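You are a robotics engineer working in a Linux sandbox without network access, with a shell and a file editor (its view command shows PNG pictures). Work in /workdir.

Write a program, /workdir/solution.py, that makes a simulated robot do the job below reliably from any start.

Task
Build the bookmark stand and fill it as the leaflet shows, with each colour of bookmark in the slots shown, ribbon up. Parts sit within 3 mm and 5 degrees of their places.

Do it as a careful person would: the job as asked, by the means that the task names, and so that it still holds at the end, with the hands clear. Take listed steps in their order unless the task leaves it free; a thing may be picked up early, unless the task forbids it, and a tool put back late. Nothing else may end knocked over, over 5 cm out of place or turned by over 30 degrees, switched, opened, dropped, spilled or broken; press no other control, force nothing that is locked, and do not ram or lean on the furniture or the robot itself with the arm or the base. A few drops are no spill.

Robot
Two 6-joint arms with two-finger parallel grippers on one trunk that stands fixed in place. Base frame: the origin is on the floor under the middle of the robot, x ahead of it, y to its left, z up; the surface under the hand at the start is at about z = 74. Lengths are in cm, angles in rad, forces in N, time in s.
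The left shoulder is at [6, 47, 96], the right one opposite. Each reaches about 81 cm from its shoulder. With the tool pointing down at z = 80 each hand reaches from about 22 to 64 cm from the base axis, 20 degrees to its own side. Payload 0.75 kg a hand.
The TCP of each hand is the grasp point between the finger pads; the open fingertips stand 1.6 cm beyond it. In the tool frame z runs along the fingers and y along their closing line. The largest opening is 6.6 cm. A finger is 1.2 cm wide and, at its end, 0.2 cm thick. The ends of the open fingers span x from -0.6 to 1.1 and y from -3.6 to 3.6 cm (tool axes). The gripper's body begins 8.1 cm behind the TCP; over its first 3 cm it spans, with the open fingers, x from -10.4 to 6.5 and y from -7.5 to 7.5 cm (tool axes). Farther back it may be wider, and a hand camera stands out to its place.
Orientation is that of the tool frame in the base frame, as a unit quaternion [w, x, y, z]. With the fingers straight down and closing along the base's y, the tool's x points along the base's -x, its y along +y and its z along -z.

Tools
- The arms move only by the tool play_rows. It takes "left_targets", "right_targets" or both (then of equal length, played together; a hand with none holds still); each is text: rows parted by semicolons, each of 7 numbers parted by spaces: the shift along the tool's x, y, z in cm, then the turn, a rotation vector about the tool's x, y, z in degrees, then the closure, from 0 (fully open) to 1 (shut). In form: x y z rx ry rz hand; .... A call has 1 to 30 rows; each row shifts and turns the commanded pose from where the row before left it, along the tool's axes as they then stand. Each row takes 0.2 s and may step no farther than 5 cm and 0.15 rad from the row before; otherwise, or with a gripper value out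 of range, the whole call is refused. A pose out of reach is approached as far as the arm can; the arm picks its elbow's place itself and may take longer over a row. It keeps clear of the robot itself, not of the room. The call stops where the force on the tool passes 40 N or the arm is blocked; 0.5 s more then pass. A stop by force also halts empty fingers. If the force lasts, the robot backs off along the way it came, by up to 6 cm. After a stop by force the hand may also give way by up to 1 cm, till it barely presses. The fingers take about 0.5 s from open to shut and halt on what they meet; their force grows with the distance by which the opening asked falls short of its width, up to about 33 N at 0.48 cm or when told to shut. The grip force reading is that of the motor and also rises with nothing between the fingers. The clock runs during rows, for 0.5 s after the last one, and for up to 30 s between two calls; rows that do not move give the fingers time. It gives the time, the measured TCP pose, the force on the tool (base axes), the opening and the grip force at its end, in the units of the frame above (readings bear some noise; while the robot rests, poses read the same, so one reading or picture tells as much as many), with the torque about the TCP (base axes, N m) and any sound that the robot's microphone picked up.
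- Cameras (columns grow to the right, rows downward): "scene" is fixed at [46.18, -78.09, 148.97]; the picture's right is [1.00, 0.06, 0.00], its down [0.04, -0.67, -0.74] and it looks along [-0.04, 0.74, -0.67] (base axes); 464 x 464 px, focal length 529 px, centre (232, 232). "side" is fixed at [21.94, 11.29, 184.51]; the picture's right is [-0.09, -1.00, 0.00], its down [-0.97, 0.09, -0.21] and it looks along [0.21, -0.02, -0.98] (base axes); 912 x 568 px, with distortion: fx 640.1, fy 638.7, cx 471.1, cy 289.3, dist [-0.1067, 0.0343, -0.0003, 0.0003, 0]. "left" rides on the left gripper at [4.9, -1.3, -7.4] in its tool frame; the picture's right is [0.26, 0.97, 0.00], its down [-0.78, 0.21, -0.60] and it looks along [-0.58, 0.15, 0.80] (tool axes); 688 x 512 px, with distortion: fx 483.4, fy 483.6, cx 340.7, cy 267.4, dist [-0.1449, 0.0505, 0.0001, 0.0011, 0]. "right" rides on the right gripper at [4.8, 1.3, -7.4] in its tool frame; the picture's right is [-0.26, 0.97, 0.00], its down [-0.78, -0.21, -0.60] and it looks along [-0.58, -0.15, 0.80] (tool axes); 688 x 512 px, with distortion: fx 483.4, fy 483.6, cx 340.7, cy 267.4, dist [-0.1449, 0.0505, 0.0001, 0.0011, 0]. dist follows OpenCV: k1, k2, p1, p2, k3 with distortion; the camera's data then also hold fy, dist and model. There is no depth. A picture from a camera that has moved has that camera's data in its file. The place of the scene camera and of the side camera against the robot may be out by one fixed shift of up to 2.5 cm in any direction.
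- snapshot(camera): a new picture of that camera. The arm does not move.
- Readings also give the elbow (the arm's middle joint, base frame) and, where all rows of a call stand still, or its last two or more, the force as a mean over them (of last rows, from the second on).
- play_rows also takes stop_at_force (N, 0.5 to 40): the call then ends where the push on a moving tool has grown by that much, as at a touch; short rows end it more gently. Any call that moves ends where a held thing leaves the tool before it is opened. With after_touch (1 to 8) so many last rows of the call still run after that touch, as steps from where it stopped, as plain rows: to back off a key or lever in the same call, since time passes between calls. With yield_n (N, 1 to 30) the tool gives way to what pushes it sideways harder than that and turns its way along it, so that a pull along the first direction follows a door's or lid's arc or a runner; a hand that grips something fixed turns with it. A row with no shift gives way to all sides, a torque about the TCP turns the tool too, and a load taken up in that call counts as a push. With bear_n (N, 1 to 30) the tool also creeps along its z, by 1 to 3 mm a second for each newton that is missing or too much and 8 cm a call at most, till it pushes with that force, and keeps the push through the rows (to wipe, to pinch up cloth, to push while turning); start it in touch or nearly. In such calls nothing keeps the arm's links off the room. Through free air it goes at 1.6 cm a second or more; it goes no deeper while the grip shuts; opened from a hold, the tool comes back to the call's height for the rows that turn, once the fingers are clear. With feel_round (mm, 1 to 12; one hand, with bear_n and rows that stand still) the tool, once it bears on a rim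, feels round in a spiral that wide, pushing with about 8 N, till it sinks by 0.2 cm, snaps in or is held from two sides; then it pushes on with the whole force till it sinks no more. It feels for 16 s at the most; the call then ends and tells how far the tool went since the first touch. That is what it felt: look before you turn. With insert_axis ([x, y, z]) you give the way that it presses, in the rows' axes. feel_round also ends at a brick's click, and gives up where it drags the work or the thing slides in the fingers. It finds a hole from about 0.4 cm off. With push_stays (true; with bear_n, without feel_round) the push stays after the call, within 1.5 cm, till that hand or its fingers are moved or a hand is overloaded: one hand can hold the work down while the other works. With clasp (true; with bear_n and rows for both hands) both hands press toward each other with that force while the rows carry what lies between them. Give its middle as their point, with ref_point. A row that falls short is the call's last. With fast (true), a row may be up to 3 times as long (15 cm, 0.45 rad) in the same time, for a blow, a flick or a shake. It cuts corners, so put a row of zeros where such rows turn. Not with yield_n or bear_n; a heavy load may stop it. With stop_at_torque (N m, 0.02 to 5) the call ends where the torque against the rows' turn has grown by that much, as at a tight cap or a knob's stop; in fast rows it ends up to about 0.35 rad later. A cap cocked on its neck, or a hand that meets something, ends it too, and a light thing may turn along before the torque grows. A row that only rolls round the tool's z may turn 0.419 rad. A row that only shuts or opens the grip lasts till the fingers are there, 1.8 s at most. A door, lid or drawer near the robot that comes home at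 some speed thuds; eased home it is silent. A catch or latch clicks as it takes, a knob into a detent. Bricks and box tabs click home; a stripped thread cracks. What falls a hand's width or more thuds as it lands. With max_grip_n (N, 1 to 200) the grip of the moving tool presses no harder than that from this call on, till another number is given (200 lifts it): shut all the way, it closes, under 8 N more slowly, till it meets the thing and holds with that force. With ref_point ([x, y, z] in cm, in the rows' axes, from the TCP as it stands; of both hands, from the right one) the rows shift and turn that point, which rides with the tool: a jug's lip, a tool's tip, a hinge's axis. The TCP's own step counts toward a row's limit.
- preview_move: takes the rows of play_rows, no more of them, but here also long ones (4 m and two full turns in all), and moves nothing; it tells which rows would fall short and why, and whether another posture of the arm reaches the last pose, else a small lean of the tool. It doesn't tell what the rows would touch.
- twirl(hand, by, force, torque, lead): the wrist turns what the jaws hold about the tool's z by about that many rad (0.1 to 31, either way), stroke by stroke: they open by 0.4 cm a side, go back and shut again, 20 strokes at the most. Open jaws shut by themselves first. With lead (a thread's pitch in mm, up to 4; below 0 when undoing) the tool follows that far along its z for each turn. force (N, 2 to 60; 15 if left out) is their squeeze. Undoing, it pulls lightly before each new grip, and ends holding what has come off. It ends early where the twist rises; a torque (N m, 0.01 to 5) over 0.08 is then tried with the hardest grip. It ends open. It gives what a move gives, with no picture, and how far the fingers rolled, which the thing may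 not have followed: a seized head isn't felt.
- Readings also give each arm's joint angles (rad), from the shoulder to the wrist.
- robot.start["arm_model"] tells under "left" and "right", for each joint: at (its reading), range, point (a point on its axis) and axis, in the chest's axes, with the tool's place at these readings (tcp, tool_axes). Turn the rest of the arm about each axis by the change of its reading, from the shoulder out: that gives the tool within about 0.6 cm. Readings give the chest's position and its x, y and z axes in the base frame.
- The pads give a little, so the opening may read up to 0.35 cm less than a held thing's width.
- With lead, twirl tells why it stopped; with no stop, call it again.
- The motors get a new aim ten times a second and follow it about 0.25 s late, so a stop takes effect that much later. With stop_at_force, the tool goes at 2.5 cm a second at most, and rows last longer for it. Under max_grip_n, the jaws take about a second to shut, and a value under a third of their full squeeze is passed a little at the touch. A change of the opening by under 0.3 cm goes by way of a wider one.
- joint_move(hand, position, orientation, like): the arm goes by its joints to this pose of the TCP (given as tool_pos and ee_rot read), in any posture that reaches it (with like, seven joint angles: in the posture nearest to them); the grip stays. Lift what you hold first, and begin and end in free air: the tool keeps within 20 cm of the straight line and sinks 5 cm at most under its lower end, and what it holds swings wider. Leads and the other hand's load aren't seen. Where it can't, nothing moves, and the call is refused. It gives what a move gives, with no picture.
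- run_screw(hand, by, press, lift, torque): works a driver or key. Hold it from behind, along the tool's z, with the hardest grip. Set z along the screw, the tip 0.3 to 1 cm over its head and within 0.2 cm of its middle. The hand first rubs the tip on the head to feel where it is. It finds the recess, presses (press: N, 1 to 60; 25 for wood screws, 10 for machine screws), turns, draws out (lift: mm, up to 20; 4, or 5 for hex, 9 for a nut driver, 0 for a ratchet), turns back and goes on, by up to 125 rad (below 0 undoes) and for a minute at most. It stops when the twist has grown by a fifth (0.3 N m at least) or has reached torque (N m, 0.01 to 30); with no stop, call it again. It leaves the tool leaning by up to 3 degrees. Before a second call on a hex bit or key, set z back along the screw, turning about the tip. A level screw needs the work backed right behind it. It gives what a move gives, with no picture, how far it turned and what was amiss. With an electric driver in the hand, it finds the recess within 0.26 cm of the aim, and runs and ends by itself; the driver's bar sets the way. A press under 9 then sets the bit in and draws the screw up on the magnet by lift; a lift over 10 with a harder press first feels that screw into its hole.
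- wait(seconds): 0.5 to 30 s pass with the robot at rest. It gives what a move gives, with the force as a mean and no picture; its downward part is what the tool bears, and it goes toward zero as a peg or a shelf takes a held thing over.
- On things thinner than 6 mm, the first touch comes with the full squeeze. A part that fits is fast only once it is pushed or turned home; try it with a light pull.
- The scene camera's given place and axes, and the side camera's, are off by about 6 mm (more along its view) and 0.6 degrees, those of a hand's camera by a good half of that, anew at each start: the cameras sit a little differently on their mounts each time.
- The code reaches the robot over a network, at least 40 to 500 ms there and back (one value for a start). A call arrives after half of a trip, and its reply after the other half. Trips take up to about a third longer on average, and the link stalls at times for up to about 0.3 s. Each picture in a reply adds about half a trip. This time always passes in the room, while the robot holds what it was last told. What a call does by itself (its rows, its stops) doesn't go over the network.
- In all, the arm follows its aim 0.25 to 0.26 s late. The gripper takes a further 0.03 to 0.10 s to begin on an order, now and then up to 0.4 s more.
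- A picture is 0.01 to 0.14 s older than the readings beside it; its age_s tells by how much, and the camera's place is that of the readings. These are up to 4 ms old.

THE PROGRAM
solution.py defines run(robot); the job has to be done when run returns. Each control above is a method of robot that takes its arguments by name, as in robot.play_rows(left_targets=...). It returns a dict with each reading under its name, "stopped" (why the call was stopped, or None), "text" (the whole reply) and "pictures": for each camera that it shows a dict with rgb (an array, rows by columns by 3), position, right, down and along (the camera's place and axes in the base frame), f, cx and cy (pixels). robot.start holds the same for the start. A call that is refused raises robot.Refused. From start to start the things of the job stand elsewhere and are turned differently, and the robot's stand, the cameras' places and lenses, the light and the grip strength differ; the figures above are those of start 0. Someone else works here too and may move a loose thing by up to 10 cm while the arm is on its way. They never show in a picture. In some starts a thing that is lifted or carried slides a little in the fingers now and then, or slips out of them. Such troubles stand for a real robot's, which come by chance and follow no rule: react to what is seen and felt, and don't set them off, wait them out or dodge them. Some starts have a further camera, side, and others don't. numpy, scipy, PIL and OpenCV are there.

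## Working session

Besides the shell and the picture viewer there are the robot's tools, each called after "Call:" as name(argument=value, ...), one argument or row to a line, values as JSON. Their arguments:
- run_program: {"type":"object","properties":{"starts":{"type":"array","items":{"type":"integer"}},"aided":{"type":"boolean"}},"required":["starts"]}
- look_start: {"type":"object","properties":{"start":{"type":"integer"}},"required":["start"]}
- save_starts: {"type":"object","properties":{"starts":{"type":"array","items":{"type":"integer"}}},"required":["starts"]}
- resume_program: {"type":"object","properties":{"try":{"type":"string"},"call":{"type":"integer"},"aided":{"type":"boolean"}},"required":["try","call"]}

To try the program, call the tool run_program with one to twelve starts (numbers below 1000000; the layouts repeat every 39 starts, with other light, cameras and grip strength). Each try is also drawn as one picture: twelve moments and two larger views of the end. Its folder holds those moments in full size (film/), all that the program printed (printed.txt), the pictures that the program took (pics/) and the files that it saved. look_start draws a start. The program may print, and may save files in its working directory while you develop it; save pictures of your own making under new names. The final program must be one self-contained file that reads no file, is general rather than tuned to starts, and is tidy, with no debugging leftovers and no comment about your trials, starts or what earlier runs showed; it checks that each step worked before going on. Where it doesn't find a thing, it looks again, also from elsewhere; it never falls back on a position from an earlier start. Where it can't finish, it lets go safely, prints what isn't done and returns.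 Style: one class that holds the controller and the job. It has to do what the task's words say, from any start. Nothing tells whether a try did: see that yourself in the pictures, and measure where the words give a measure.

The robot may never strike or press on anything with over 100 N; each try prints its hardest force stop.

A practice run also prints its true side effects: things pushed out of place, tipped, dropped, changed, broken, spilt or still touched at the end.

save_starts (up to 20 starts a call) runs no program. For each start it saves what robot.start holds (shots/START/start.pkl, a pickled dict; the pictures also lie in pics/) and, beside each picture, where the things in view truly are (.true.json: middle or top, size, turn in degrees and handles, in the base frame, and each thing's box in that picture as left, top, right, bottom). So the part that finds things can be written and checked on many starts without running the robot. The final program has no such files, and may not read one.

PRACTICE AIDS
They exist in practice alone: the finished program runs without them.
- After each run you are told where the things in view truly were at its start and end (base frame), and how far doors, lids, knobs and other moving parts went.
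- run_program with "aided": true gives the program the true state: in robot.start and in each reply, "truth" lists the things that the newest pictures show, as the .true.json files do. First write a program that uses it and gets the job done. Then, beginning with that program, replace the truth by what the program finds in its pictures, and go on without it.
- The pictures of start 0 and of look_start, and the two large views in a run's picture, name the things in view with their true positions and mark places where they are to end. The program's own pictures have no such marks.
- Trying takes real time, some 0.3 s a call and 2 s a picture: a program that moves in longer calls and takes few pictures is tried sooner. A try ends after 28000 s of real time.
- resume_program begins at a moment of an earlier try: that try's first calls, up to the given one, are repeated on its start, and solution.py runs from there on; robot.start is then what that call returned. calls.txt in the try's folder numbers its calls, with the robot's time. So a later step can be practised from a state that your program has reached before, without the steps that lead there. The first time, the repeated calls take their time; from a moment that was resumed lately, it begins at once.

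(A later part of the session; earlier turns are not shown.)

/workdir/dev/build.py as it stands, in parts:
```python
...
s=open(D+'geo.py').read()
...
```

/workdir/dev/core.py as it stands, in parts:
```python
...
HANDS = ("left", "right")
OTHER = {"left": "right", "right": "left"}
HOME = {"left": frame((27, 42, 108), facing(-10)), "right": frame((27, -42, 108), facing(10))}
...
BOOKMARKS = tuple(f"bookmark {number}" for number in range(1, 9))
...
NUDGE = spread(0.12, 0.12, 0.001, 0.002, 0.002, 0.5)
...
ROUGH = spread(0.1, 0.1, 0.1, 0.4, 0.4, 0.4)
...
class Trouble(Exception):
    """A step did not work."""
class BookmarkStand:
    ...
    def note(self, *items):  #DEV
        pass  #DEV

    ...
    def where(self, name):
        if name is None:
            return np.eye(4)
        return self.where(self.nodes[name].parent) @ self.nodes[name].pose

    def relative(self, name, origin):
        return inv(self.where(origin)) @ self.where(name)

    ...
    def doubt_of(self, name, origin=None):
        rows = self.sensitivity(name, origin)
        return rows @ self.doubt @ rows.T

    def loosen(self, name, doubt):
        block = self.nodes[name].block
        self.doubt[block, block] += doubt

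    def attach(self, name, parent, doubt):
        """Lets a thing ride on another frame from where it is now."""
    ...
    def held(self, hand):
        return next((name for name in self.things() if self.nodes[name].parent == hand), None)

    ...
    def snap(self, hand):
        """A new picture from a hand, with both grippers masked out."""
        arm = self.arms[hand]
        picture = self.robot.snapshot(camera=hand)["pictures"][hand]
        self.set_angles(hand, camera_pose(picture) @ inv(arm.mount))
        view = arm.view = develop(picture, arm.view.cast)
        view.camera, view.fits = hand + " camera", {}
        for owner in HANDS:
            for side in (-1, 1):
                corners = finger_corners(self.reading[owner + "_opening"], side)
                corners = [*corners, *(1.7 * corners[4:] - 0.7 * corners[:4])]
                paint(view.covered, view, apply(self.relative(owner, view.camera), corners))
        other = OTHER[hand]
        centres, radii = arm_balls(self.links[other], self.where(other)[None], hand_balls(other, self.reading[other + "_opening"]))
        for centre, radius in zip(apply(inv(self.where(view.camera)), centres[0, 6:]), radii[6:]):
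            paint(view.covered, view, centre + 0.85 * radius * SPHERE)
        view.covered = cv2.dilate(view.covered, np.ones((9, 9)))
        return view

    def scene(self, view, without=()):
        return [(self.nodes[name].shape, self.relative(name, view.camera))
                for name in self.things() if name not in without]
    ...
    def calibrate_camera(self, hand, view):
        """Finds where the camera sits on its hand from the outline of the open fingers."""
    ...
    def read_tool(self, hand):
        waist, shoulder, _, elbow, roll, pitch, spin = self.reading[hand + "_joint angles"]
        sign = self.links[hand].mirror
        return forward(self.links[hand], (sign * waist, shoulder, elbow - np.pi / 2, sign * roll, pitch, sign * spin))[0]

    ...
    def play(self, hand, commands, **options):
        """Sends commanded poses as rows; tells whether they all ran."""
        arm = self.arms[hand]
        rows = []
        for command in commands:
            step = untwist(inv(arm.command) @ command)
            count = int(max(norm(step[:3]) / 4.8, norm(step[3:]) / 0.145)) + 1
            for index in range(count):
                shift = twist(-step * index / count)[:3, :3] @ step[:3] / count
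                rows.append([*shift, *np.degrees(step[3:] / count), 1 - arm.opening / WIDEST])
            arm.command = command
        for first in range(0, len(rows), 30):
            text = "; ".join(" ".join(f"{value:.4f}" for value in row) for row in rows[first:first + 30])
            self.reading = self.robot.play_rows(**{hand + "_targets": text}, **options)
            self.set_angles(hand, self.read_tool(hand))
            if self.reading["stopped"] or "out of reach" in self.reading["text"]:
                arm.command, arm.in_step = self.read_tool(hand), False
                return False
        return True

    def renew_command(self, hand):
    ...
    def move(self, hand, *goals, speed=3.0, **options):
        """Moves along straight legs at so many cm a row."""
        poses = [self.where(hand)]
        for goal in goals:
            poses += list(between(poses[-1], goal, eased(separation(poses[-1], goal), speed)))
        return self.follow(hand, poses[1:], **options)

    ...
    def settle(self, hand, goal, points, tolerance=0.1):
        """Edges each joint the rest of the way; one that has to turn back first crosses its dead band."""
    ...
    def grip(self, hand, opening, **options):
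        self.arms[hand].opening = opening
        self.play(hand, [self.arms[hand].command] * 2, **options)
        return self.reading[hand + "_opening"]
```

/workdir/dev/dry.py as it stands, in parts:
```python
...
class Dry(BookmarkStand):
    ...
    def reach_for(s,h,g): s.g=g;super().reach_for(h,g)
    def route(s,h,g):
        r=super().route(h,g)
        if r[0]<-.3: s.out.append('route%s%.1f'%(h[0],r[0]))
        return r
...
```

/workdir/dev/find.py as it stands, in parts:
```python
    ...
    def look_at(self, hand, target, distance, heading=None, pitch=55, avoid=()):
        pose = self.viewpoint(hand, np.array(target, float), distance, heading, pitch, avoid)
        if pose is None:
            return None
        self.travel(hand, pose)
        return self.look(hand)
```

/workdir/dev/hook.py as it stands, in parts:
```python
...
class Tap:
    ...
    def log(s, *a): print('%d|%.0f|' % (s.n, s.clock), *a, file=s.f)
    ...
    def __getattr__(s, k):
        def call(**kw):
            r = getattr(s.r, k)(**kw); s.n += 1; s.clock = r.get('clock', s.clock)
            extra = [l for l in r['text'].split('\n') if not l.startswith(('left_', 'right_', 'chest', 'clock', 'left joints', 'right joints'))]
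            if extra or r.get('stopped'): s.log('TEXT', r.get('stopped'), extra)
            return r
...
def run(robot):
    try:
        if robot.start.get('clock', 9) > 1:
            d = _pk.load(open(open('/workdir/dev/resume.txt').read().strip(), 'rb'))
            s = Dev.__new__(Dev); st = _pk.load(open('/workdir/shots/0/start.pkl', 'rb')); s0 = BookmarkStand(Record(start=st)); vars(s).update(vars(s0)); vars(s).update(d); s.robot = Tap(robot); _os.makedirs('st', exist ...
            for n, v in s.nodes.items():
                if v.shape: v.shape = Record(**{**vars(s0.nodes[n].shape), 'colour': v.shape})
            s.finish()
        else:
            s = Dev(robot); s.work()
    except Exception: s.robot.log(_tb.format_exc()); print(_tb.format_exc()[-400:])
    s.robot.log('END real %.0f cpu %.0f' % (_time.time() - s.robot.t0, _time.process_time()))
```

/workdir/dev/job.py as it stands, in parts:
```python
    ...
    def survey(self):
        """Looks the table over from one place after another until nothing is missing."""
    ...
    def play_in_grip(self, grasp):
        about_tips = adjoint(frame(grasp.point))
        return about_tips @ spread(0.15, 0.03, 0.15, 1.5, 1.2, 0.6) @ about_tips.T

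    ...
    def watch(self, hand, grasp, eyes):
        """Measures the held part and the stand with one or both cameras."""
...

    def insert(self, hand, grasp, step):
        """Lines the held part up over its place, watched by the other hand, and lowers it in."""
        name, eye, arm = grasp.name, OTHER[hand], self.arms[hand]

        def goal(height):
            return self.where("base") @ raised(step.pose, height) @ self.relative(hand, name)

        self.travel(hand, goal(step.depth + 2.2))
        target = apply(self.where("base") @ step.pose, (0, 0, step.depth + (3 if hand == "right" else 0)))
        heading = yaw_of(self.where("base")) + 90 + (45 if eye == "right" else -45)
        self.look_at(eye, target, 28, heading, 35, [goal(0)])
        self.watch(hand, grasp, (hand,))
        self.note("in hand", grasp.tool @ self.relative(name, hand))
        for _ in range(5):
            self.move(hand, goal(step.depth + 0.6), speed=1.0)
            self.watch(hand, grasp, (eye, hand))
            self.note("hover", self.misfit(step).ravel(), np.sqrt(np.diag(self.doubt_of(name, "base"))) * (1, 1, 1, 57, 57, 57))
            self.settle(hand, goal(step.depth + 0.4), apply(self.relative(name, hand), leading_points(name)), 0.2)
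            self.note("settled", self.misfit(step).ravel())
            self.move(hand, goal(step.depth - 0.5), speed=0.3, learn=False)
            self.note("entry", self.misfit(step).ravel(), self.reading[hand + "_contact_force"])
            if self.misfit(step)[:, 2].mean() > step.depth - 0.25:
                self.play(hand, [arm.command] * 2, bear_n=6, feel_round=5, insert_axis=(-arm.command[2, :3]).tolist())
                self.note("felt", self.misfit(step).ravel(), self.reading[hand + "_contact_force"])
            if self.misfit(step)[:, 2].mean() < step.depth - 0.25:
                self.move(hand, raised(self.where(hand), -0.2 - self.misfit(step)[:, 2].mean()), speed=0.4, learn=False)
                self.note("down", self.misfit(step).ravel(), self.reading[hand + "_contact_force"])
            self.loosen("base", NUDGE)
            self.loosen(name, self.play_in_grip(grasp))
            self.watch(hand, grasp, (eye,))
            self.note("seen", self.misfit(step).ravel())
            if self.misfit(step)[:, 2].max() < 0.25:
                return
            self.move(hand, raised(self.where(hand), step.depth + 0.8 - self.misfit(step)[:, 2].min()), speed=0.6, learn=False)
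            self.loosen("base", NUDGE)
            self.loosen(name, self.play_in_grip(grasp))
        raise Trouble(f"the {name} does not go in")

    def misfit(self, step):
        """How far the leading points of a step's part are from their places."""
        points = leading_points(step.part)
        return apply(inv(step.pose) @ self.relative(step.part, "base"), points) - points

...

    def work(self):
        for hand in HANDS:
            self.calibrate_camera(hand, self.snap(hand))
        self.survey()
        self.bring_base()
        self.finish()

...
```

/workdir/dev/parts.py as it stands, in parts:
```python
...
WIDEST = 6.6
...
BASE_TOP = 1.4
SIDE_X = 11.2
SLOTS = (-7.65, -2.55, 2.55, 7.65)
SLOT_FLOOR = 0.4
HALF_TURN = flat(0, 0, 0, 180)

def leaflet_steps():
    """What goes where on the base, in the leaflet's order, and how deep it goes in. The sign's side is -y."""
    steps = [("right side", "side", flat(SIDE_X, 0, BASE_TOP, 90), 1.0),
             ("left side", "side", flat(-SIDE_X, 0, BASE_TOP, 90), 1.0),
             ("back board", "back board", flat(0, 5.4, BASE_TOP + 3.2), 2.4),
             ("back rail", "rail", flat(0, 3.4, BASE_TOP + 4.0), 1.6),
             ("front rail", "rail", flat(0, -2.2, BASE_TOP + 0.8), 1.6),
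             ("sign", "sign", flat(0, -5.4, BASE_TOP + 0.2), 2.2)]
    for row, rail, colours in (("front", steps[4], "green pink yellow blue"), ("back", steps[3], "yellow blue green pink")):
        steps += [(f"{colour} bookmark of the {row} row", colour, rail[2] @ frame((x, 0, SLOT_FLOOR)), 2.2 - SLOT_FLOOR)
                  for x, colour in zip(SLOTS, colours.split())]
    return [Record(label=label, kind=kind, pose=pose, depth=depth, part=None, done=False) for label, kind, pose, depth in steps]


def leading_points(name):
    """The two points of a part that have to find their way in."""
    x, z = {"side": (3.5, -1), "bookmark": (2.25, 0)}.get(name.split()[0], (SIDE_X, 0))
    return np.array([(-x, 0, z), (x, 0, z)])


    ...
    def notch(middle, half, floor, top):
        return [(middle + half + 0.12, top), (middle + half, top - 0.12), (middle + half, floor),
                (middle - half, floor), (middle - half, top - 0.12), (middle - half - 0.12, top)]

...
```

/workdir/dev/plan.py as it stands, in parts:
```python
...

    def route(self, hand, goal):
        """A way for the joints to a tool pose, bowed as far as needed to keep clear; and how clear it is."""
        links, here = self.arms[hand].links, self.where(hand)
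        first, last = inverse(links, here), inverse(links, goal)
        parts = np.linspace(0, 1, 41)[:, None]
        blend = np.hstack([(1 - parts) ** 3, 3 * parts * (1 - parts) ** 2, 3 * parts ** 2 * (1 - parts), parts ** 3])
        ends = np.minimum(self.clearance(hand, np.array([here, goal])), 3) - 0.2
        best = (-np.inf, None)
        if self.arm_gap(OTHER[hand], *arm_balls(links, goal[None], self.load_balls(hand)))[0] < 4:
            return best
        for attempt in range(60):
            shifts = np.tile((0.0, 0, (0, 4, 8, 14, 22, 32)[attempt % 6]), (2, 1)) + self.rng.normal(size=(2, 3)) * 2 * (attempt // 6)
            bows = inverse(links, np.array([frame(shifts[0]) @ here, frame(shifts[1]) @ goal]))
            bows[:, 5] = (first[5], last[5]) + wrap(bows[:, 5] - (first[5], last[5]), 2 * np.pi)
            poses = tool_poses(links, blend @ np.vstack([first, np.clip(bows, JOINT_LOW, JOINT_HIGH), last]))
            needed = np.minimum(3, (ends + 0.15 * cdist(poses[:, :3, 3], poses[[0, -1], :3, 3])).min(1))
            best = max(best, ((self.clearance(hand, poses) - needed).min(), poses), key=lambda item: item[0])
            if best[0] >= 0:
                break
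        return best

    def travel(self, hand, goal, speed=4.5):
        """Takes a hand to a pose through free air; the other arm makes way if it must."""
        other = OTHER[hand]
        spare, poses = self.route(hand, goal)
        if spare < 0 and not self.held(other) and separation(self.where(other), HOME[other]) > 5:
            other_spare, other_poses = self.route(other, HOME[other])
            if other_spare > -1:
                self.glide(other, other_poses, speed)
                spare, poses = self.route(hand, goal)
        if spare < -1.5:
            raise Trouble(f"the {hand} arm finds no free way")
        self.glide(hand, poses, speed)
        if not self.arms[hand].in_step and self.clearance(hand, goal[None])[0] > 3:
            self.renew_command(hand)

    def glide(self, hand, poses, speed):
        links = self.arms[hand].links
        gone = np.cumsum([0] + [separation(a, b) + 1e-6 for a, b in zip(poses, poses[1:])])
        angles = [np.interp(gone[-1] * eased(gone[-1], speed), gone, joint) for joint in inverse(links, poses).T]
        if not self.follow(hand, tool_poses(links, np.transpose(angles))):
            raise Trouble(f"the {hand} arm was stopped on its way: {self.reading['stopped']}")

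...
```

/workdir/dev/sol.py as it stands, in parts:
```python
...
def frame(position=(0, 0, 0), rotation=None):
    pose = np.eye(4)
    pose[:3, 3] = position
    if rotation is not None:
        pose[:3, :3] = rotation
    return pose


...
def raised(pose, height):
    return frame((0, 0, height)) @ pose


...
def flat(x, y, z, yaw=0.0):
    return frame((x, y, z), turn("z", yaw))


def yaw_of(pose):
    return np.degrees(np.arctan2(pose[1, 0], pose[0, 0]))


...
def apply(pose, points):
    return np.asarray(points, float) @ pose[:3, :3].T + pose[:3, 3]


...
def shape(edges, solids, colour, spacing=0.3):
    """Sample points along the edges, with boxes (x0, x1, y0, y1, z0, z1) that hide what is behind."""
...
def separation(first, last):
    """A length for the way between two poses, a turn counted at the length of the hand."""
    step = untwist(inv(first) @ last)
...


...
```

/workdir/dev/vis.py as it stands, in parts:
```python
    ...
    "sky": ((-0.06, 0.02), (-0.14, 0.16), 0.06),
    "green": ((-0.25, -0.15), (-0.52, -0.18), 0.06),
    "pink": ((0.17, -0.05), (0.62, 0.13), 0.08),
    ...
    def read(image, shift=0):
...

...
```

View /workdir/my/m.jpg

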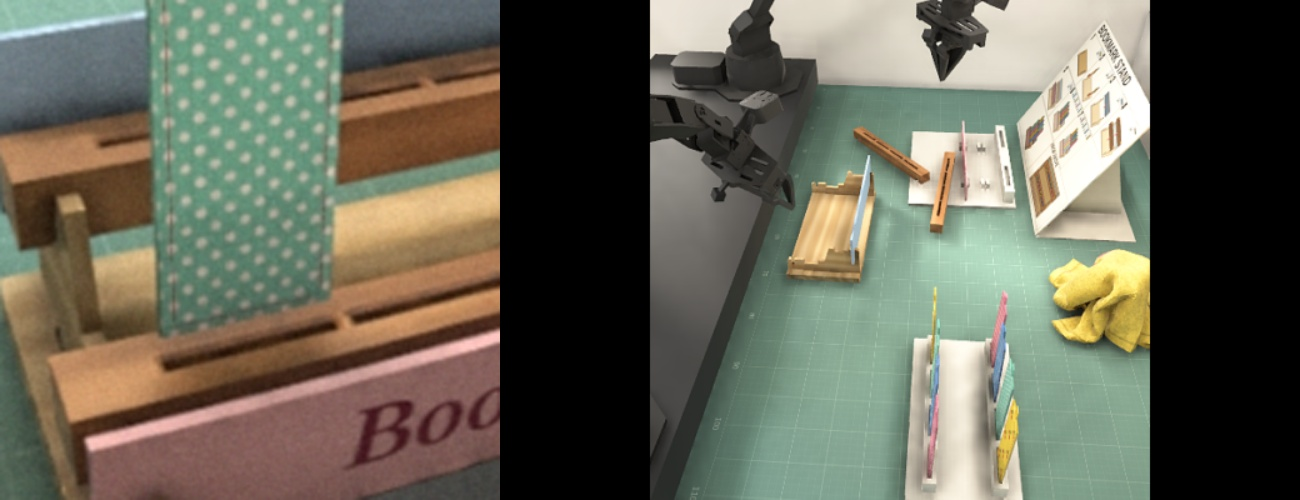

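```bash
cd /workdir/dev; cat > ed.py <<'EOF'
def sub(f, a, b):
    f='/workdir/dev/'+f; s=open(f).read(); assert s.count(a)==1, (f,s.count(a),a); open(f,'w').write(s.replace(a,b))
def cut(f, a, b, new):
    """replace from the start of a up to (not including) b; b None = end of file"""
    f='/workdir/dev/'+f; s=open(f).read(); i=s.index(a); j=len(s) if b is None else s.index(b,i+1); open(f,'w').write(s[:i]+new+s[j:])
EOF
python3 - <<'EOF'
from ed import *
sub('vis.py','"green": ((-0.25, -0.15), (-0.52, -0.18), 0.06)','"green": ((-0.17, -0.19), (-0.52, -0.17), 0.07)')
sub('parts.py','SLOT_FLOOR = 0.4','SLOT_FLOOR = 0.7')
cut('parts.py','def leaflet_steps','def leading_points','''def leaflet_steps():
    """What goes where on the base, in the leaflet's order. The sign's side is -y.

    The gates are the heights above its place at which an edge of the part has to find a slot or a notch.
    """
    steps = [("right side", "side", flat(SIDE_X, 0, BASE_TOP, 90), [1.0]),
             ("left side", "side", flat(-SIDE_X, 0, BASE_TOP, 90), [1.0]),
             ("back board", "back board", flat(0, 5.4, BASE_TOP + 3.2), [2.4, 1.0]),
             ("back rail", "rail", flat(0, 3.4, BASE_TOP + 4.0), [1.6, 0.8]),
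             ("front rail", "rail", flat(0, -2.2, BASE_TOP + 0.8), [1.6, 0.8]),
             ("sign", "sign", flat(0, -5.4, BASE_TOP + 0.2), [2.2, 1.0])]
    for row, rail, colours in (("front", steps[4], "green pink yellow blue"), ("back", steps[3], "yellow blue green pink")):
        steps += [(f"{colour} bookmark of the {row} row", colour, rail[2] @ frame((x, 0, SLOT_FLOOR)), [2.2 - SLOT_FLOOR])
                  for x, colour in zip(SLOTS, colours.split())]
    return [Record(label=label, kind=kind, pose=pose, gates=gates, part=None, done=False)
            for label, kind, pose, gates in steps]


''')
cut('job.py','    def insert(','    def misfit','''    def insert(self, hand, grasp, step):
        """Lines the held part up over its place, watched by the other hand, and lowers it in."""
        name, eye, arm, depth = grasp.name, OTHER[hand], self.arms[hand], step.gates[0]

        def goal(height):
            return self.where("base") @ raised(step.pose, height) @ self.relative(hand, name)

        def height():
            return self.misfit(step)[:, 2].mean()

        def measure_anew():
            self.loosen("base", NUDGE)
            self.loosen(name, self.play_in_grip(grasp))
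            self.watch(hand, grasp, (eye,))

        def passes(gate):
            if height() > gate + 0.7:
                self.move(hand, goal(gate + 0.4), speed=0.4, learn=False)
            if height() > gate + 0.15:
                self.settle(hand, goal(gate + 0.35), apply(self.relative(name, hand), leading_points(name)), 0.18)
                self.note("settled", self.misfit(step).ravel())
            if height() > gate - 0.3:
                self.move(hand, goal(gate - 0.5), speed=0.3, learn=False)
                self.note("entry", self.misfit(step).ravel(), self.reading[hand + "_contact_force"])
            if height() > gate - 0.25:
                self.play(hand, [arm.command] * 2, bear_n=6, feel_round=5, insert_axis=(-arm.command[2, :3]).tolist())
                self.note("felt", self.misfit(step).ravel(), self.reading[hand + "_contact_force"])
                measure_anew()
            return height() < gate - 0.25

        self.travel(hand, goal(depth + 2.2))
        target = apply(self.where("base") @ step.pose, (0, 0, depth + (3 if name in BOOKMARKS else 0)))
        heading = yaw_of(self.where("base")) + 90 + (45 if eye == "right" else -45)
        self.look_at(eye, target, 28, heading, 35, [goal(0)])
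        self.watch(hand, grasp, (hand,))
        self.note("in hand", grasp.tool @ self.relative(name, hand))
        for _ in range(5):
            self.move(hand, goal(depth + 0.6), speed=1.0)
            self.watch(hand, grasp, (eye, hand))
            self.note("hover", self.misfit(step).ravel(), np.sqrt(np.diag(self.doubt_of(name, "base"))) * (1, 1, 1, 57, 57, 57))
            if all(passes(gate) for gate in step.gates):
                self.move(hand, goal(-0.2), speed=0.4, learn=False)
                self.note("down", self.misfit(step).ravel(), self.reading[hand + "_contact_force"])
                measure_anew()
                self.note("seen", self.misfit(step).ravel())
                if self.misfit(step)[:, 2].max() < 0.25:
                    return
            self.move(hand, raised(self.where(hand), depth + 0.8 - self.misfit(step)[:, 2].min()), speed=0.6, learn=False)
            measure_anew()
        raise Trouble(f"the {name} does not go in")

''')
sub('job.py','step.depth + 2.2)\n        self.pick_up','step.gates[0] + 2.2)\n        self.pick_up')
cut('job.py','    def work(self)',None,'''    def persist(self, action, *arguments):
        """Tries a piece of the job up to six times, looking for what is missing before each try."""
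        for remaining in range(5, -1, -1):
            try:
                self.survey()
                return action(*arguments)
            except Trouble as trouble:
                print(f"{trouble}; {'trying again' if remaining else 'giving up'}")
                self.note("TROUBLE", str(trouble))
                self.free_hands()
                if not remaining:
                    raise

    def free_hands(self):
        for hand in HANDS:
            if self.held(hand):
                raise Trouble("held")
            self.grip(hand, WIDEST)

    def work(self):
        for hand in HANDS:
            self.calibrate_camera(hand, self.snap(hand))
        self.persist(self.bring_base)
        self.finish()

    def finish(self):
        for step in self.steps:
            if step.done:
                continue
            self.note("STEP", step.label)
            for heading in (0, 25, -25):
                if any(" " in self.nodes[name].shape.colour for name in BOOKMARKS):
                    self.look_at("right", self.where("holder")[:3, 3] + (0, 0, 7), 38, heading, 50)
            self.persist(self.fit_part, step)
        for hand in HANDS:
            self.travel(hand, HOME[hand])
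        self.note("DONE")
''')
sub('core.py','''            if self.reading["stopped"] or "out of reach" in self.reading["text"]:
                arm.command, arm.in_step = self.read_tool(hand), False
                return False
        return True
''','''            done = not self.reading["stopped"] and "out of reach" not in self.reading["text"]
            if not done:
                arm.command, arm.in_step = self.read_tool(hand), False
            self.check_hold(hand)
            if not done:
                break
        return done

    def check_hold(self, hand):
        """Notices a part that has left the fingers."""
        name = self.held(hand)
        if name and not self.arms[hand].opening and (self.reading[hand + "_opening"] < 0.1
                                                     or "left the tool" in (self.reading["stopped"] or "")):
            self.note("DROP", name, self.where(name), self.reading[hand + "_opening"], self.reading["text"][-200:])
            self.attach(name, None, ROUGH)
            self.nodes[name].lost = True
            raise Trouble(f"the {name} slipped out of the fingers")
''')
sub('plan.py','def route(self, hand, goal):','def route(self, hand, goal, attempts=60):')
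sub('plan.py','for attempt in range(60):','for attempt in range(attempts):')
cut('plan.py','        other = OTHER[hand]\n        spare, poses','        if spare < -1.5','''        other = OTHER[hand]
        spare, poses = self.route(hand, goal, 4 if self.held(hand) else 24)
        if spare < 0:
            if not self.held(other) and separation(self.where(other), HOME[other]) > 5:
                other_spare, other_poses = self.route(other, HOME[other])
                if other_spare > -1:
                    self.glide(other, other_poses, speed)
            spare, poses = self.route(hand, goal)
''')
sub('dry.py','def route(s,h,g):\n        r=super().route(h,g)\n        if r[0]<-.3:','def route(s,h,g,n=60):\n        r=super().route(h,g,n)\n        if r[0]<-.3 and n==60:')
sub('hook.py',"print(_tb.format_exc()[-400:])","print(_tb.format_exc()[-150:])")
sub('hook.py',"if extra or r.get('stopped'): s.log('TEXT', r.get('stopped'), extra)","if extra or r.get('stopped'): s.log('TEXT', extra or r.get('stopped'))")
EOF
python3 build.py dev; OMP_NUM_THREADS=1 python3 dry.py 0 | cut -c1-400
```

```text
0 6s 1697 r c1.2 t0 sp0.4 s1:15,0/0/0.6 s2:15,12/0/1.8 bb:0,0/-89/0.0 r1*:0,0/-89/3.1 r2:0,0/-89/0.2 sign:0,0/-89/0.0 b2:-15,0/-89/0.3 b4:5,0/90/0.0 b1:0,0/-89/0.0 b3:0,0/-89/0.0 b8:-25,0/-89/0.7 b6:-15,0/-89/0.2 b7:0,0/-89/0.0 b5:0,0/-89/0.0
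```

Call:
run_program(
  starts=[13,0,4,1,2,3,5,6],
  aided=true,
)

```text
start 13: the program ran to its end; ended at 137 s after 83 calls; force stops 0; side effects: bs cheek1 is still touched; picture: runs/014_start13/film.png
truly, at the start (base frame, cm): bookmark stand base middle [46.0, 9.8, 74.7], turned -105.0 degrees; stepped side middle [63.9, 49.7, 80.1], turned -90.0 degrees; stepped side middle [63.9, 35.3, 80.1], turned -90.0 degrees; slotted rail middle [34.7, 43.0, 75.1], turned 63.0 degrees; slotted rail middle [50.7, 42.5, 75.9], turned -90.0 degrees; pink sign middle [55.3, 42.5, 76.8], turned -90.0 degrees; blue back board middle [59.5, 42.5, 77.6], turned -90.0 degrees; green bookmark middle [59.1, -22.6, 82.7], turned -83.0 degrees; pink bookmark middle [50.8, -29.4, 82.7], turned -83.0 degrees; yellow bookmark middle [48.6, -12.1, 82.7], turned -83.0 degrees; blue bookmark middle [58.2, -16.9, 82.7], turned -83.0 degrees; yellow bookmark middle [59.8, -28.3, 82.7], turned -83.0 degrees; blue bookmark middle [50.2, -23.6, 82.7], turned -83.0 degrees; green bookmark middle [49.5, -17.8, 82.7], turned -83.0 degrees; pink bookmark middle [57.8, -11.1, 82.7], turned -83.0 degrees; wood parts board middle [54.5, 42.5, 75.9], turned -90.0 degrees
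truly, at the end (base frame, cm): bookmark stand base middle [30.1, 2.5, 74.7], turned -88.0 degrees; stepped side middle [63.9, 49.7, 80.1], turned -90.0 degrees; stepped side middle [30.2, -8.0, 79.9], turned 3.0 degrees; slotted rail middle [34.7, 43.0, 75.1], turned 63.0 degrees; slotted rail middle [50.6, 42.5, 75.9], turned -90.0 degrees; pink sign middle [55.2, 42.5, 76.8], turned -90.0 degrees; blue back board middle [59.4, 42.5, 77.6], turned -90.0 degrees; green bookmark middle [59.1, -22.6, 82.7], turned -83.0 degrees; pink bookmark middle [50.8, -29.4, 82.7], turned -83.0 degrees; yellow bookmark middle [48.6, -12.1, 82.7], turned -83.0 degrees; blue bookmark middle [58.2, -16.9, 82.7], turned -83.0 degrees; yellow bookmark middle [59.8, -28.3, 82.7], turned -83.0 degrees; blue bookmark middle [50.2, -23.6, 82.7], turned -83.0 degrees; green bookmark middle [49.5, -17.8, 82.7], turned -83.0 degrees; pink bookmark middle [57.8, -11.1, 82.7], turned -83.0 degrees; bookmark holder middle [54.2, -20.2, 75.6], turned -83.0 degrees
the side 2 does not go in; trying again
persist
    self.free_hands()
    ~~~~~~~~~~~~~~~^^
  File "solution.py", line 1491, in free_hands
    raise Trouble("held")
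<run_path>.Trouble: held

start 0: the program ran to its end; ended at 382 s after 191 calls; force stops 0; side effects: bs rail0 is still touched; picture: runs/014_start0/film.png
truly, at the start (base frame, cm): bookmark stand base middle [49.9, -6.3, 74.7], turned -161.0 degrees; stepped side middle [63.9, 34.7, 80.1], turned -90.0 degrees; stepped side middle [63.9, 20.3, 80.1], turned -90.0 degrees; slotted rail middle [38.8, 29.9, 75.6], turned 130.0 degrees; slotted rail middle [50.7, 27.5, 75.9], turned -90.0 degrees; pink sign middle [55.3, 27.5, 76.8], turned -90.0 degrees; blue back board middle [59.5, 27.5, 77.6], turned -90.0 degrees; green bookmark middle [58.1, -37.0, 82.7], turned -91.0 degrees; pink bookmark middle [49.0, -42.7, 82.7], turned -91.0 degrees; yellow bookmark middle [48.9, -25.3, 82.7], turned -91.0 degrees; blue bookmark middle [57.8, -31.2, 82.7], turned -91.0 degrees; yellow bookmark middle [58.0, -42.8, 82.7], turned -91.0 degrees; blue bookmark middle [49.1, -36.9, 82.7], turned -91.0 degrees; green bookmark middle [49.1, -31.1, 82.7], turned -91.0 degrees; pink bookmark middle [58.2, -25.4, 82.7], turned -91.0 degrees; bookmark holder middle [53.5, -34.1, 75.6], turned -91.0 degrees
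truly, at the end (base frame, cm): bookmark stand base middle [29.3, 3.8, 74.7], turned -95.0 degrees; stepped side middle [28.4, -7.4, 77.7], turned -5.0 degrees; stepped side middle [30.2, 14.9, 77.7], turned -5.0 degrees; slotted rail middle [26.3, -0.3, 80.6], turned 86.0 degrees; slotted rail middle [32.7, 3.5, 80.5], turned -95.0 degrees; pink sign middle [55.1, 27.6, 76.8], turned -90.0 degrees; blue back board middle [34.7, 3.3, 81.4], turned -95.0 degrees; green bookmark middle [58.1, -37.0, 82.7], turned -91.0 degrees; pink bookmark middle [49.0, -42.7, 82.7], turned -91.0 degrees; yellow bookmark middle [48.9, -25.3, 82.7], turned -91.0 degrees; blue bookmark middle [57.8, -31.2, 82.7], turned -91.0 degrees; yellow bookmark middle [58.0, -42.8, 82.7], turned -91.0 degrees; blue bookmark middle [49.1, -36.9, 82.7], turned -91.0 degrees; green bookmark middle [49.1, -31.1, 82.7], turned -91.0 degrees; pink bookmark middle [58.2, -25.4, 82.7], turned -91.0 degrees; wood parts board middle [54.3, 27.6, 75.9], turned -90.0 degrees
the rail 2 has moved; trying again
the rail 2 does not go in; trying again
persist
    self.free_hands()
    ~~~~~~~~~~~~~~~^^
  File "solution.py", line 1491, in free_hands
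    raise Trouble("held")
<run_path>.Trouble: held

start 4: the program ran to its end; ended at 764 s after 391 calls; force stops 0; side effects: bs cheek0 is still touched; picture: runs/014_start4/film.png
truly, at the start (base frame, cm): bookmark stand base middle [53.2, -6.4, 74.7], turned -88.0 degrees; stepped side middle [63.9, 34.7, 80.1], turned -90.0 degrees; stepped side middle [63.9, 20.3, 80.1], turned -90.0 degrees; slotted rail middle [34.2, -0.1, 75.1], turned 57.0 degrees; slotted rail middle [43.0, 32.7, 75.9], turned 53.0 degrees; pink sign middle [55.3, 27.5, 76.8], turned -90.0 degrees; blue back board middle [59.5, 27.5, 77.6], turned -90.0 degrees; green bookmark middle [58.1, -37.0, 82.7], turned -91.0 degrees; pink bookmark middle [49.1, -42.7, 82.7], turned -91.0 degrees; yellow bookmark middle [48.9, -25.3, 82.7], turned -91.0 degrees; blue bookmark middle [57.9, -31.2, 82.7], turned -91.0 degrees; yellow bookmark middle [58.1, -42.8, 82.7], turned -91.0 degrees; blue bookmark middle [49.1, -36.9, 82.7], turned -91.0 degrees; green bookmark middle [49.2, -31.1, 82.7], turned -91.0 degrees; pink bookmark middle [58.2, -25.4, 82.7], turned -91.0 degrees
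truly, at the end (base frame, cm): bookmark stand base middle [29.7, 3.5, 74.7], turned -90.0 degrees; stepped side middle [19.7, 12.8, 76.4], turned -75.0 degrees; stepped side middle [35.9, 20.4, 74.3], turned -22.0 degrees; slotted rail middle [35.2, 39.1, 75.1], turned -119.0 degrees; slotted rail middle [43.1, 32.9, 75.8], turned 53.0 degrees; pink sign middle [55.7, 27.7, 76.8], turned -90.0 degrees; blue back board middle [23.2, 30.6, 74.5], turned -71.0 degrees; green bookmark middle [58.1, -37.0, 82.7], turned -91.0 degrees; pink bookmark middle [49.1, -42.7, 82.7], turned -91.0 degrees; yellow bookmark middle [48.9, -25.3, 82.7], turned -91.0 degrees; blue bookmark middle [57.9, -31.2, 82.7], turned -91.0 degrees; yellow bookmark middle [58.1, -42.8, 82.7], turned -91.0 degrees; blue bookmark middle [49.1, -36.9, 82.7], turned -91.0 degrees; green bookmark middle [49.2, -31.1, 82.7], turned -91.0 degrees; pink bookmark middle [58.2, -25.4, 82.7], turned -91.0 degrees; bookmark holder middle [53.5, -34.0, 75.6], turned -91.0 degrees
the left side does not sit in its place; trying again
the back board does not sit in its place; trying again
the back board slipped out of the fingers; trying again
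cannot find: back board, base; trying again
cannot find: back board, base; trying again
cannot find: back board, base; trying again
cannot find: back board, base; giving up
 "solution.py", line 1208, in survey
    raise Trouble("cannot find: " + ", ".join(self.missing()))
<run_path>.Trouble: cannot find: back board, base

start 1: the program ran to its end; ended at 901 s after 514 calls; force stops 1, the hardest at 40 N; side effects: none; picture: runs/014_start1/film.png
truly, at the start (base frame, cm): bookmark stand base middle [40.7, -7.3, 74.7], turned 9.0 degrees; stepped side middle [63.9, 34.7, 80.1], turned -90.0 degrees; stepped side middle [63.9, 20.3, 80.1], turned -90.0 degrees; slotted rail middle [35.3, 33.0, 75.1], turned -67.0 degrees; slotted rail middle [50.7, 27.5, 75.9], turned -90.0 degrees; pink sign middle [55.3, 27.5, 76.8], turned -90.0 degrees; blue back board middle [59.5, 27.5, 77.6], turned -90.0 degrees; green bookmark middle [57.7, -37.4, 82.7], turned -93.0 degrees; pink bookmark middle [48.4, -42.7, 82.7], turned -93.0 degrees; yellow bookmark middle [48.9, -25.3, 82.7], turned -93.0 degrees; blue bookmark middle [57.7, -31.6, 82.7], turned -93.0 degrees; yellow bookmark middle [57.4, -43.2, 82.7], turned -93.0 degrees; blue bookmark middle [48.7, -36.9, 82.7], turned -93.0 degrees; green bookmark middle [49.0, -31.1, 82.7], turned -93.0 degrees; pink bookmark middle [58.2, -25.8, 82.7], turned -93.0 degrees; bookmark holder middle [53.2, -34.2, 75.6], turned -93.0 degrees
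truly, at the end (base frame, cm): bookmark stand base middle [29.8, 2.7, 74.7], turned 90.0 degrees; stepped side middle [29.7, -8.5, 77.7], turned 0.0 degrees; stepped side middle [29.8, 13.9, 77.7], turned 0.0 degrees; slotted rail middle [27.5, 2.7, 77.3], turned 89.0 degrees; slotted rail middle [33.1, 2.7, 80.5], turned 90.0 degrees; pink sign middle [24.3, 2.8, 77.6], turned -90.0 degrees; blue back board middle [35.1, 2.7, 81.4], turned -90.0 degrees; green bookmark middle [28.2, 10.4, 84.6], turned 89.0 degrees; pink bookmark middle [48.4, -42.7, 82.7], turned -93.0 degrees; yellow bookmark middle [48.9, -25.3, 82.7], turned -93.0 degrees; blue bookmark middle [57.6, -31.6, 82.7], turned -93.0 degrees; yellow bookmark middle [57.4, -43.2, 82.7], turned -93.0 degrees; blue bookmark middle [48.7, -36.9, 82.7], turned -93.0 degrees; green bookmark middle [49.0, -31.1, 82.7], turned -93.0 degrees; pink bookmark middle [24.5, 12.9, 79.8], turned 41.0 degrees; wood parts board middle [54.4, 27.6, 75.9], turned -90.0 degrees
cannot find: holder; trying again
cannot find: holder; trying again
cannot find: holder; trying again
the green bookmark of the front row does not sit in its place; trying again
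the pink bookmark of the front row does not sit in its place; trying again
the pink bookmark of the front row does not sit in its place; trying again
the pink bookmark of the front row does not sit in its place; trying again
the fingers missed the bookmark 5; trying again
the fingers missed the bookmark 5; trying again
the fingers missed the bookmark 5; giving up
File "solution.py", line 1285, in reach_for
    raise Trouble(f"the fingers missed the {name}")
<run_path>.Trouble: the fingers missed the bookmark 5

start 2: the program ran to its end; ended at 464 s after 219 calls; force stops 1, the hardest at 40 N; side effects: none; picture: runs/014_start2/film.png
truly, at the start (base frame, cm): bookmark stand base middle [49.0, -6.3, 74.7], turned -91.0 degrees; stepped side middle [58.9, 29.7, 80.1], turned -90.0 degrees; stepped side middle [58.9, 15.3, 80.1], turned -90.0 degrees; slotted rail middle [35.7, -7.8, 75.1], turned -78.0 degrees; slotted rail middle [45.7, 22.5, 75.9], turned -90.0 degrees; pink sign middle [50.3, 22.5, 76.8], turned -90.0 degrees; blue back board middle [54.5, 22.5, 77.6], turned -90.0 degrees; green bookmark middle [54.1, -40.7, 82.7], turned -79.0 degrees; pink bookmark middle [46.4, -48.1, 82.7], turned -79.0 degrees; yellow bookmark middle [42.7, -31.1, 82.7], turned -79.0 degrees; blue bookmark middle [52.7, -35.0, 82.7], turned -79.0 degrees; yellow bookmark middle [55.2, -46.4, 82.7], turned -79.0 degrees; blue bookmark middle [45.3, -42.4, 82.7], turned -79.0 degrees; green bookmark middle [44.2, -36.7, 82.7], turned -79.0 degrees; pink bookmark middle [51.9, -29.3, 82.7], turned -79.0 degrees; bookmark holder middle [49.0, -38.7, 75.6], turned -79.0 degrees
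truly, at the end (base frame, cm): bookmark stand base middle [28.0, 3.8, 74.7], turned -89.0 degrees; stepped side middle [28.2, -7.4, 77.7], turned 1.0 degrees; stepped side middle [27.9, 15.0, 77.7], turned 1.0 degrees; slotted rail middle [32.8, 42.1, 75.1], turned -139.0 degrees; slotted rail middle [46.6, 33.0, 75.9], turned -100.0 degrees; pink sign middle [51.1, 32.3, 76.8], turned -101.0 degrees; blue back board middle [38.5, 6.4, 75.2], turned 47.0 degrees; green bookmark middle [54.1, -40.7, 82.7], turned -79.0 degrees; pink bookmark middle [46.4, -48.1, 82.7], turned -79.0 degrees; yellow bookmark middle [42.7, -31.1, 82.7], turned -79.0 degrees; blue bookmark middle [52.7, -35.0, 82.7], turned -79.0 degrees; yellow bookmark middle [55.2, -46.4, 82.7], turned -79.0 degrees; blue bookmark middle [45.3, -42.4, 82.7], turned -79.0 degrees; green bookmark middle [44.2, -36.7, 82.7], turned -79.0 degrees; pink bookmark middle [51.9, -29.3, 82.7], turned -79.0 degrees; bookmark holder middle [49.0, -38.7, 75.6], turned -79.0 degrees
the back board does not sit in its place; trying again
the left arm was stopped on its way: stopped in row 12 (left hand): the arm was blocked (upper arm on something outside); the commanded pose is now the measured one; trying again
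the left arm was stopped on its way: stopped in row 14 (left hand): the arm was blocked; the commanded pose is now the measured one; trying again
the left arm was stopped on its way: stopped in row 13 (left hand): the arm was blocked (upper arm on something outside); the commanded pose is now the measured one; trying again
the left arm was stopped on its way: stopped in row 13 (left hand): the arm was blocked (upper arm on something outside); the commanded pose is now the measured one; trying again
the left arm was stopped on its way: stopped in row 2 (left hand): the arm was blocked (upper arm on something outside); the commanded pose is now the measured one; giving up
as stopped on its way: stopped in row 2 (left hand): the arm was blocked (upper arm on something outside); the commanded pose is now the measured one

start 3: the program ran to its end; ended at 510 s after 304 calls; force stops 0; side effects: none; picture: runs/014_start3/film.png
truly, at the start (base frame, cm): bookmark stand base middle [50.0, -2.1, 74.7], turned 180.0 degrees; stepped side middle [63.9, 34.7, 80.1], turned -90.0 degrees; stepped side middle [63.9, 20.3, 80.1], turned -90.0 degrees; slotted rail middle [37.0, 21.3, 75.5], turned 57.0 degrees; slotted rail middle [50.7, 27.5, 75.9], turned -90.0 degrees; pink sign middle [55.3, 27.5, 76.8], turned -90.0 degrees; blue back board middle [59.5, 27.5, 77.6], turned -90.0 degrees; green bookmark middle [58.4, -35.6, 82.7], turned -87.0 degrees; pink bookmark middle [49.7, -41.8, 82.7], turned -87.0 degrees; yellow bookmark middle [48.5, -24.5, 82.7], turned -87.0 degrees; blue bookmark middle [57.8, -29.8, 82.7], turned -87.0 degrees; yellow bookmark middle [58.7, -41.4, 82.7], turned -87.0 degrees; blue bookmark middle [49.4, -36.1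, 82.7], turned -87.0 degrees; green bookmark middle [49.1, -30.3, 82.7], turned -87.0 degrees; pink bookmark middle [57.8, -24.0, 82.7], turned -87.0 degrees; wood parts board middle [54.5, 27.5, 75.9], turned -90.0 degrees
truly, at the end (base frame, cm): bookmark stand base middle [31.6, 3.5, 74.7], turned -102.0 degrees; stepped side middle [29.3, -7.5, 77.7], turned -12.0 degrees; stepped side middle [34.0, 14.4, 77.7], turned -12.0 degrees; slotted rail middle [29.5, 4.0, 77.3], turned 78.0 degrees; slotted rail middle [34.9, 2.7, 80.5], turned -102.0 degrees; pink sign middle [26.3, 4.6, 77.6], turned -102.0 degrees; blue back board middle [36.9, 2.3, 81.4], turned -102.0 degrees; green bookmark middle [58.4, -35.6, 82.7], turned -87.0 degrees; pink bookmark middle [26.6, -0.8, 79.4], turned 170.0 degrees; yellow bookmark middle [48.7, -24.4, 82.7], turned -87.0 degrees; blue bookmark middle [57.7, -29.8, 82.7], turned -87.0 degrees; yellow bookmark middle [58.7, -41.3, 82.7], turned -87.0 degrees; blue bookmark middle [49.4, -36.0, 82.7], turned -87.0 degrees; green bookmark middle [31.7, 11.4, 84.6], turned 78.0 degrees; pink bookmark middle [57.8, -24.0, 82.7], turned -87.0 degrees; wood parts board middle [54.4, 27.6, 75.9], turned -90.0 degrees
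the rail 2 has moved; trying again
the pink bookmark of the front row does not sit in its place; trying again
the fingers missed the bookmark 4; trying again
the fingers missed the bookmark 4; trying again
the fingers missed the bookmark 4; trying again
the fingers missed the bookmark 4; trying again
the fingers missed the bookmark 4; giving up
File "solution.py", line 1285, in reach_for
    raise Trouble(f"the fingers missed the {name}")
<run_path>.Trouble: the fingers missed the bookmark 4

start 5: the program ran to its end; ended at 736 s after 370 calls; force stops 0; side effects: none; picture: runs/014_start5/film.png
truly, at the start (base frame, cm): bookmark stand base middle [44.1, -2.5, 74.7], turned -167.0 degrees; stepped side middle [63.9, 34.7, 80.1], turned -90.0 degrees; stepped side middle [63.9, 20.3, 80.1], turned -90.0 degrees; slotted rail middle [36.5, 21.7, 75.5], turned -126.0 degrees; slotted rail middle [50.7, 27.5, 75.9], turned -90.0 degrees; pink sign middle [55.3, 27.5, 76.8], turned -90.0 degrees; blue back board middle [59.5, 27.5, 77.6], turned -90.0 degrees; green bookmark middle [58.2, -34.9, 82.7], turned -90.0 degrees; pink bookmark middle [49.2, -40.7, 82.7], turned -90.0 degrees; yellow bookmark middle [48.8, -23.3, 82.7], turned -90.0 degrees; blue bookmark middle [57.8, -29.1, 82.7], turned -90.0 degrees; yellow bookmark middle [58.2, -40.7, 82.7], turned -90.0 degrees; blue bookmark middle [49.2, -34.9, 82.7], turned -90.0 degrees; green bookmark middle [49.2, -29.1, 82.7], turned -90.0 degrees; pink bookmark middle [58.2, -23.3, 82.7], turned -90.0 degrees; wood parts board middle [54.5, 27.5, 75.9], turned -90.0 degrees
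truly, at the end (base frame, cm): bookmark stand base middle [29.0, 2.6, 74.7], turned -90.0 degrees; stepped side middle [29.1, -8.6, 77.7], turned 0.0 degrees; stepped side middle [28.9, 13.8, 77.7], turned 0.0 degrees; slotted rail middle [26.8, 2.6, 77.3], turned -90.0 degrees; slotted rail middle [32.4, 2.6, 80.5], turned 90.0 degrees; pink sign middle [23.6, 2.6, 77.6], turned -90.0 degrees; blue back board middle [34.4, 2.6, 81.4], turned -90.0 degrees; green bookmark middle [58.2, -34.9, 82.7], turned -90.0 degrees; pink bookmark middle [49.1, -40.7, 82.7], turned -90.0 degrees; yellow bookmark middle [48.8, -23.3, 82.7], turned -90.0 degrees; blue bookmark middle [57.8, -29.1, 82.7], turned -90.0 degrees; yellow bookmark middle [58.2, -40.7, 82.7], turned -90.0 degrees; blue bookmark middle [49.2, -34.9, 82.7], turned -90.0 degrees; green bookmark middle [24.9, 1.5, 77.5], turned 0.0 degrees; pink bookmark middle [58.2, -23.3, 82.7], turned -90.0 degrees; wood parts board middle [54.3, 27.7, 75.9], turned -90.0 degrees
the right side does not sit in its place; trying again
the green bookmark of the front row does not sit in its place; trying again
the green bookmark of the front row does not sit in its place; trying again
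the fingers missed the bookmark 2; trying again
the fingers missed the bookmark 2; trying again
the fingers missed the bookmark 2; trying again
the fingers missed the bookmark 2; giving up
File "solution.py", line 1285, in reach_for
    raise Trouble(f"the fingers missed the {name}")
<run_path>.Trouble: the fingers missed the bookmark 2

start 6: the program ran to its end; ended at 570 s after 346 calls; force stops 0; side effects: bs mark6 is still touched; picture: runs/014_start6/film.png
truly, at the start (base frame, cm): bookmark stand base middle [44.2, 11.3, 74.7], turned 172.0 degrees; stepped side middle [58.9, 44.7, 80.1], turned -90.0 degrees; stepped side middle [58.9, 30.3, 80.1], turned -90.0 degrees; slotted rail middle [40.3, 37.5, 75.9], turned -90.0 degrees; slotted rail middle [34.0, 34.1, 75.1], turned -90.0 degrees; pink sign middle [50.3, 37.5, 76.8], turned -90.0 degrees; blue back board middle [54.5, 37.5, 77.6], turned -90.0 degrees; green bookmark middle [53.1, -26.8, 82.7], turned -90.0 degrees; pink bookmark middle [44.1, -32.6, 82.7], turned -90.0 degrees; yellow bookmark middle [43.8, -15.2, 82.7], turned -90.0 degrees; blue bookmark middle [52.8, -21.0, 82.7], turned -90.0 degrees; yellow bookmark middle [53.1, -32.6, 82.7], turned -90.0 degrees; blue bookmark middle [44.1, -26.8, 82.7], turned -90.0 degrees; green bookmark middle [44.1, -21.0, 82.7], turned -90.0 degrees; pink bookmark middle [53.1, -15.2, 82.7], turned -90.0 degrees; wood parts board middle [49.5, 37.5, 75.9], turned -90.0 degrees
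truly, at the end (base frame, cm): bookmark stand base middle [30.8, 4.1, 74.7], turned 82.0 degrees; stepped side middle [29.2, -6.9, 77.7], turned -8.0 degrees; stepped side middle [32.5, 15.2, 77.7], turned -8.0 degrees; slotted rail middle [28.4, 4.5, 77.9], turned -98.0 degrees; slotted rail middle [34.2, 3.6, 80.5], turned -99.0 degrees; pink sign middle [25.5, 4.9, 77.6], turned -99.0 degrees; blue back board middle [36.2, 3.3, 81.4], turned -98.0 degrees; green bookmark middle [53.1, -26.8, 82.7], turned -90.0 degrees; pink bookmark middle [44.1, -32.6, 82.7], turned -90.0 degrees; yellow bookmark middle [43.8, -15.2, 82.7], turned -90.0 degrees; blue bookmark middle [52.8, -21.0, 82.7], turned -90.0 degrees; yellow bookmark middle [53.1, -32.6, 82.7], turned -90.0 degrees; blue bookmark middle [44.1, -26.8, 82.7], turned -90.0 degrees; green bookmark middle [34.2, 12.7, 84.0], turned -92.0 degrees; pink bookmark middle [53.1, -15.2, 82.7], turned -90.0 degrees; wood parts board middle [49.4, 37.5, 75.9], turned -90.0 degrees
the sign does not sit in its place; trying again
the green bookmark of the front row does not sit in its place; trying again
the green bookmark of the front row does not sit in its place; trying again
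the green bookmark of the front row does not sit in its place; trying again
the fingers missed the bookmark 2; trying again
the fingers missed the bookmark 2; trying again
the fingers missed the bookmark 2; giving up
File "solution.py", line 1285, in reach_for
    raise Trouble(f"the fingers missed the {name}")
<run_path>.Trouble: the fingers missed the bookmark 2
```

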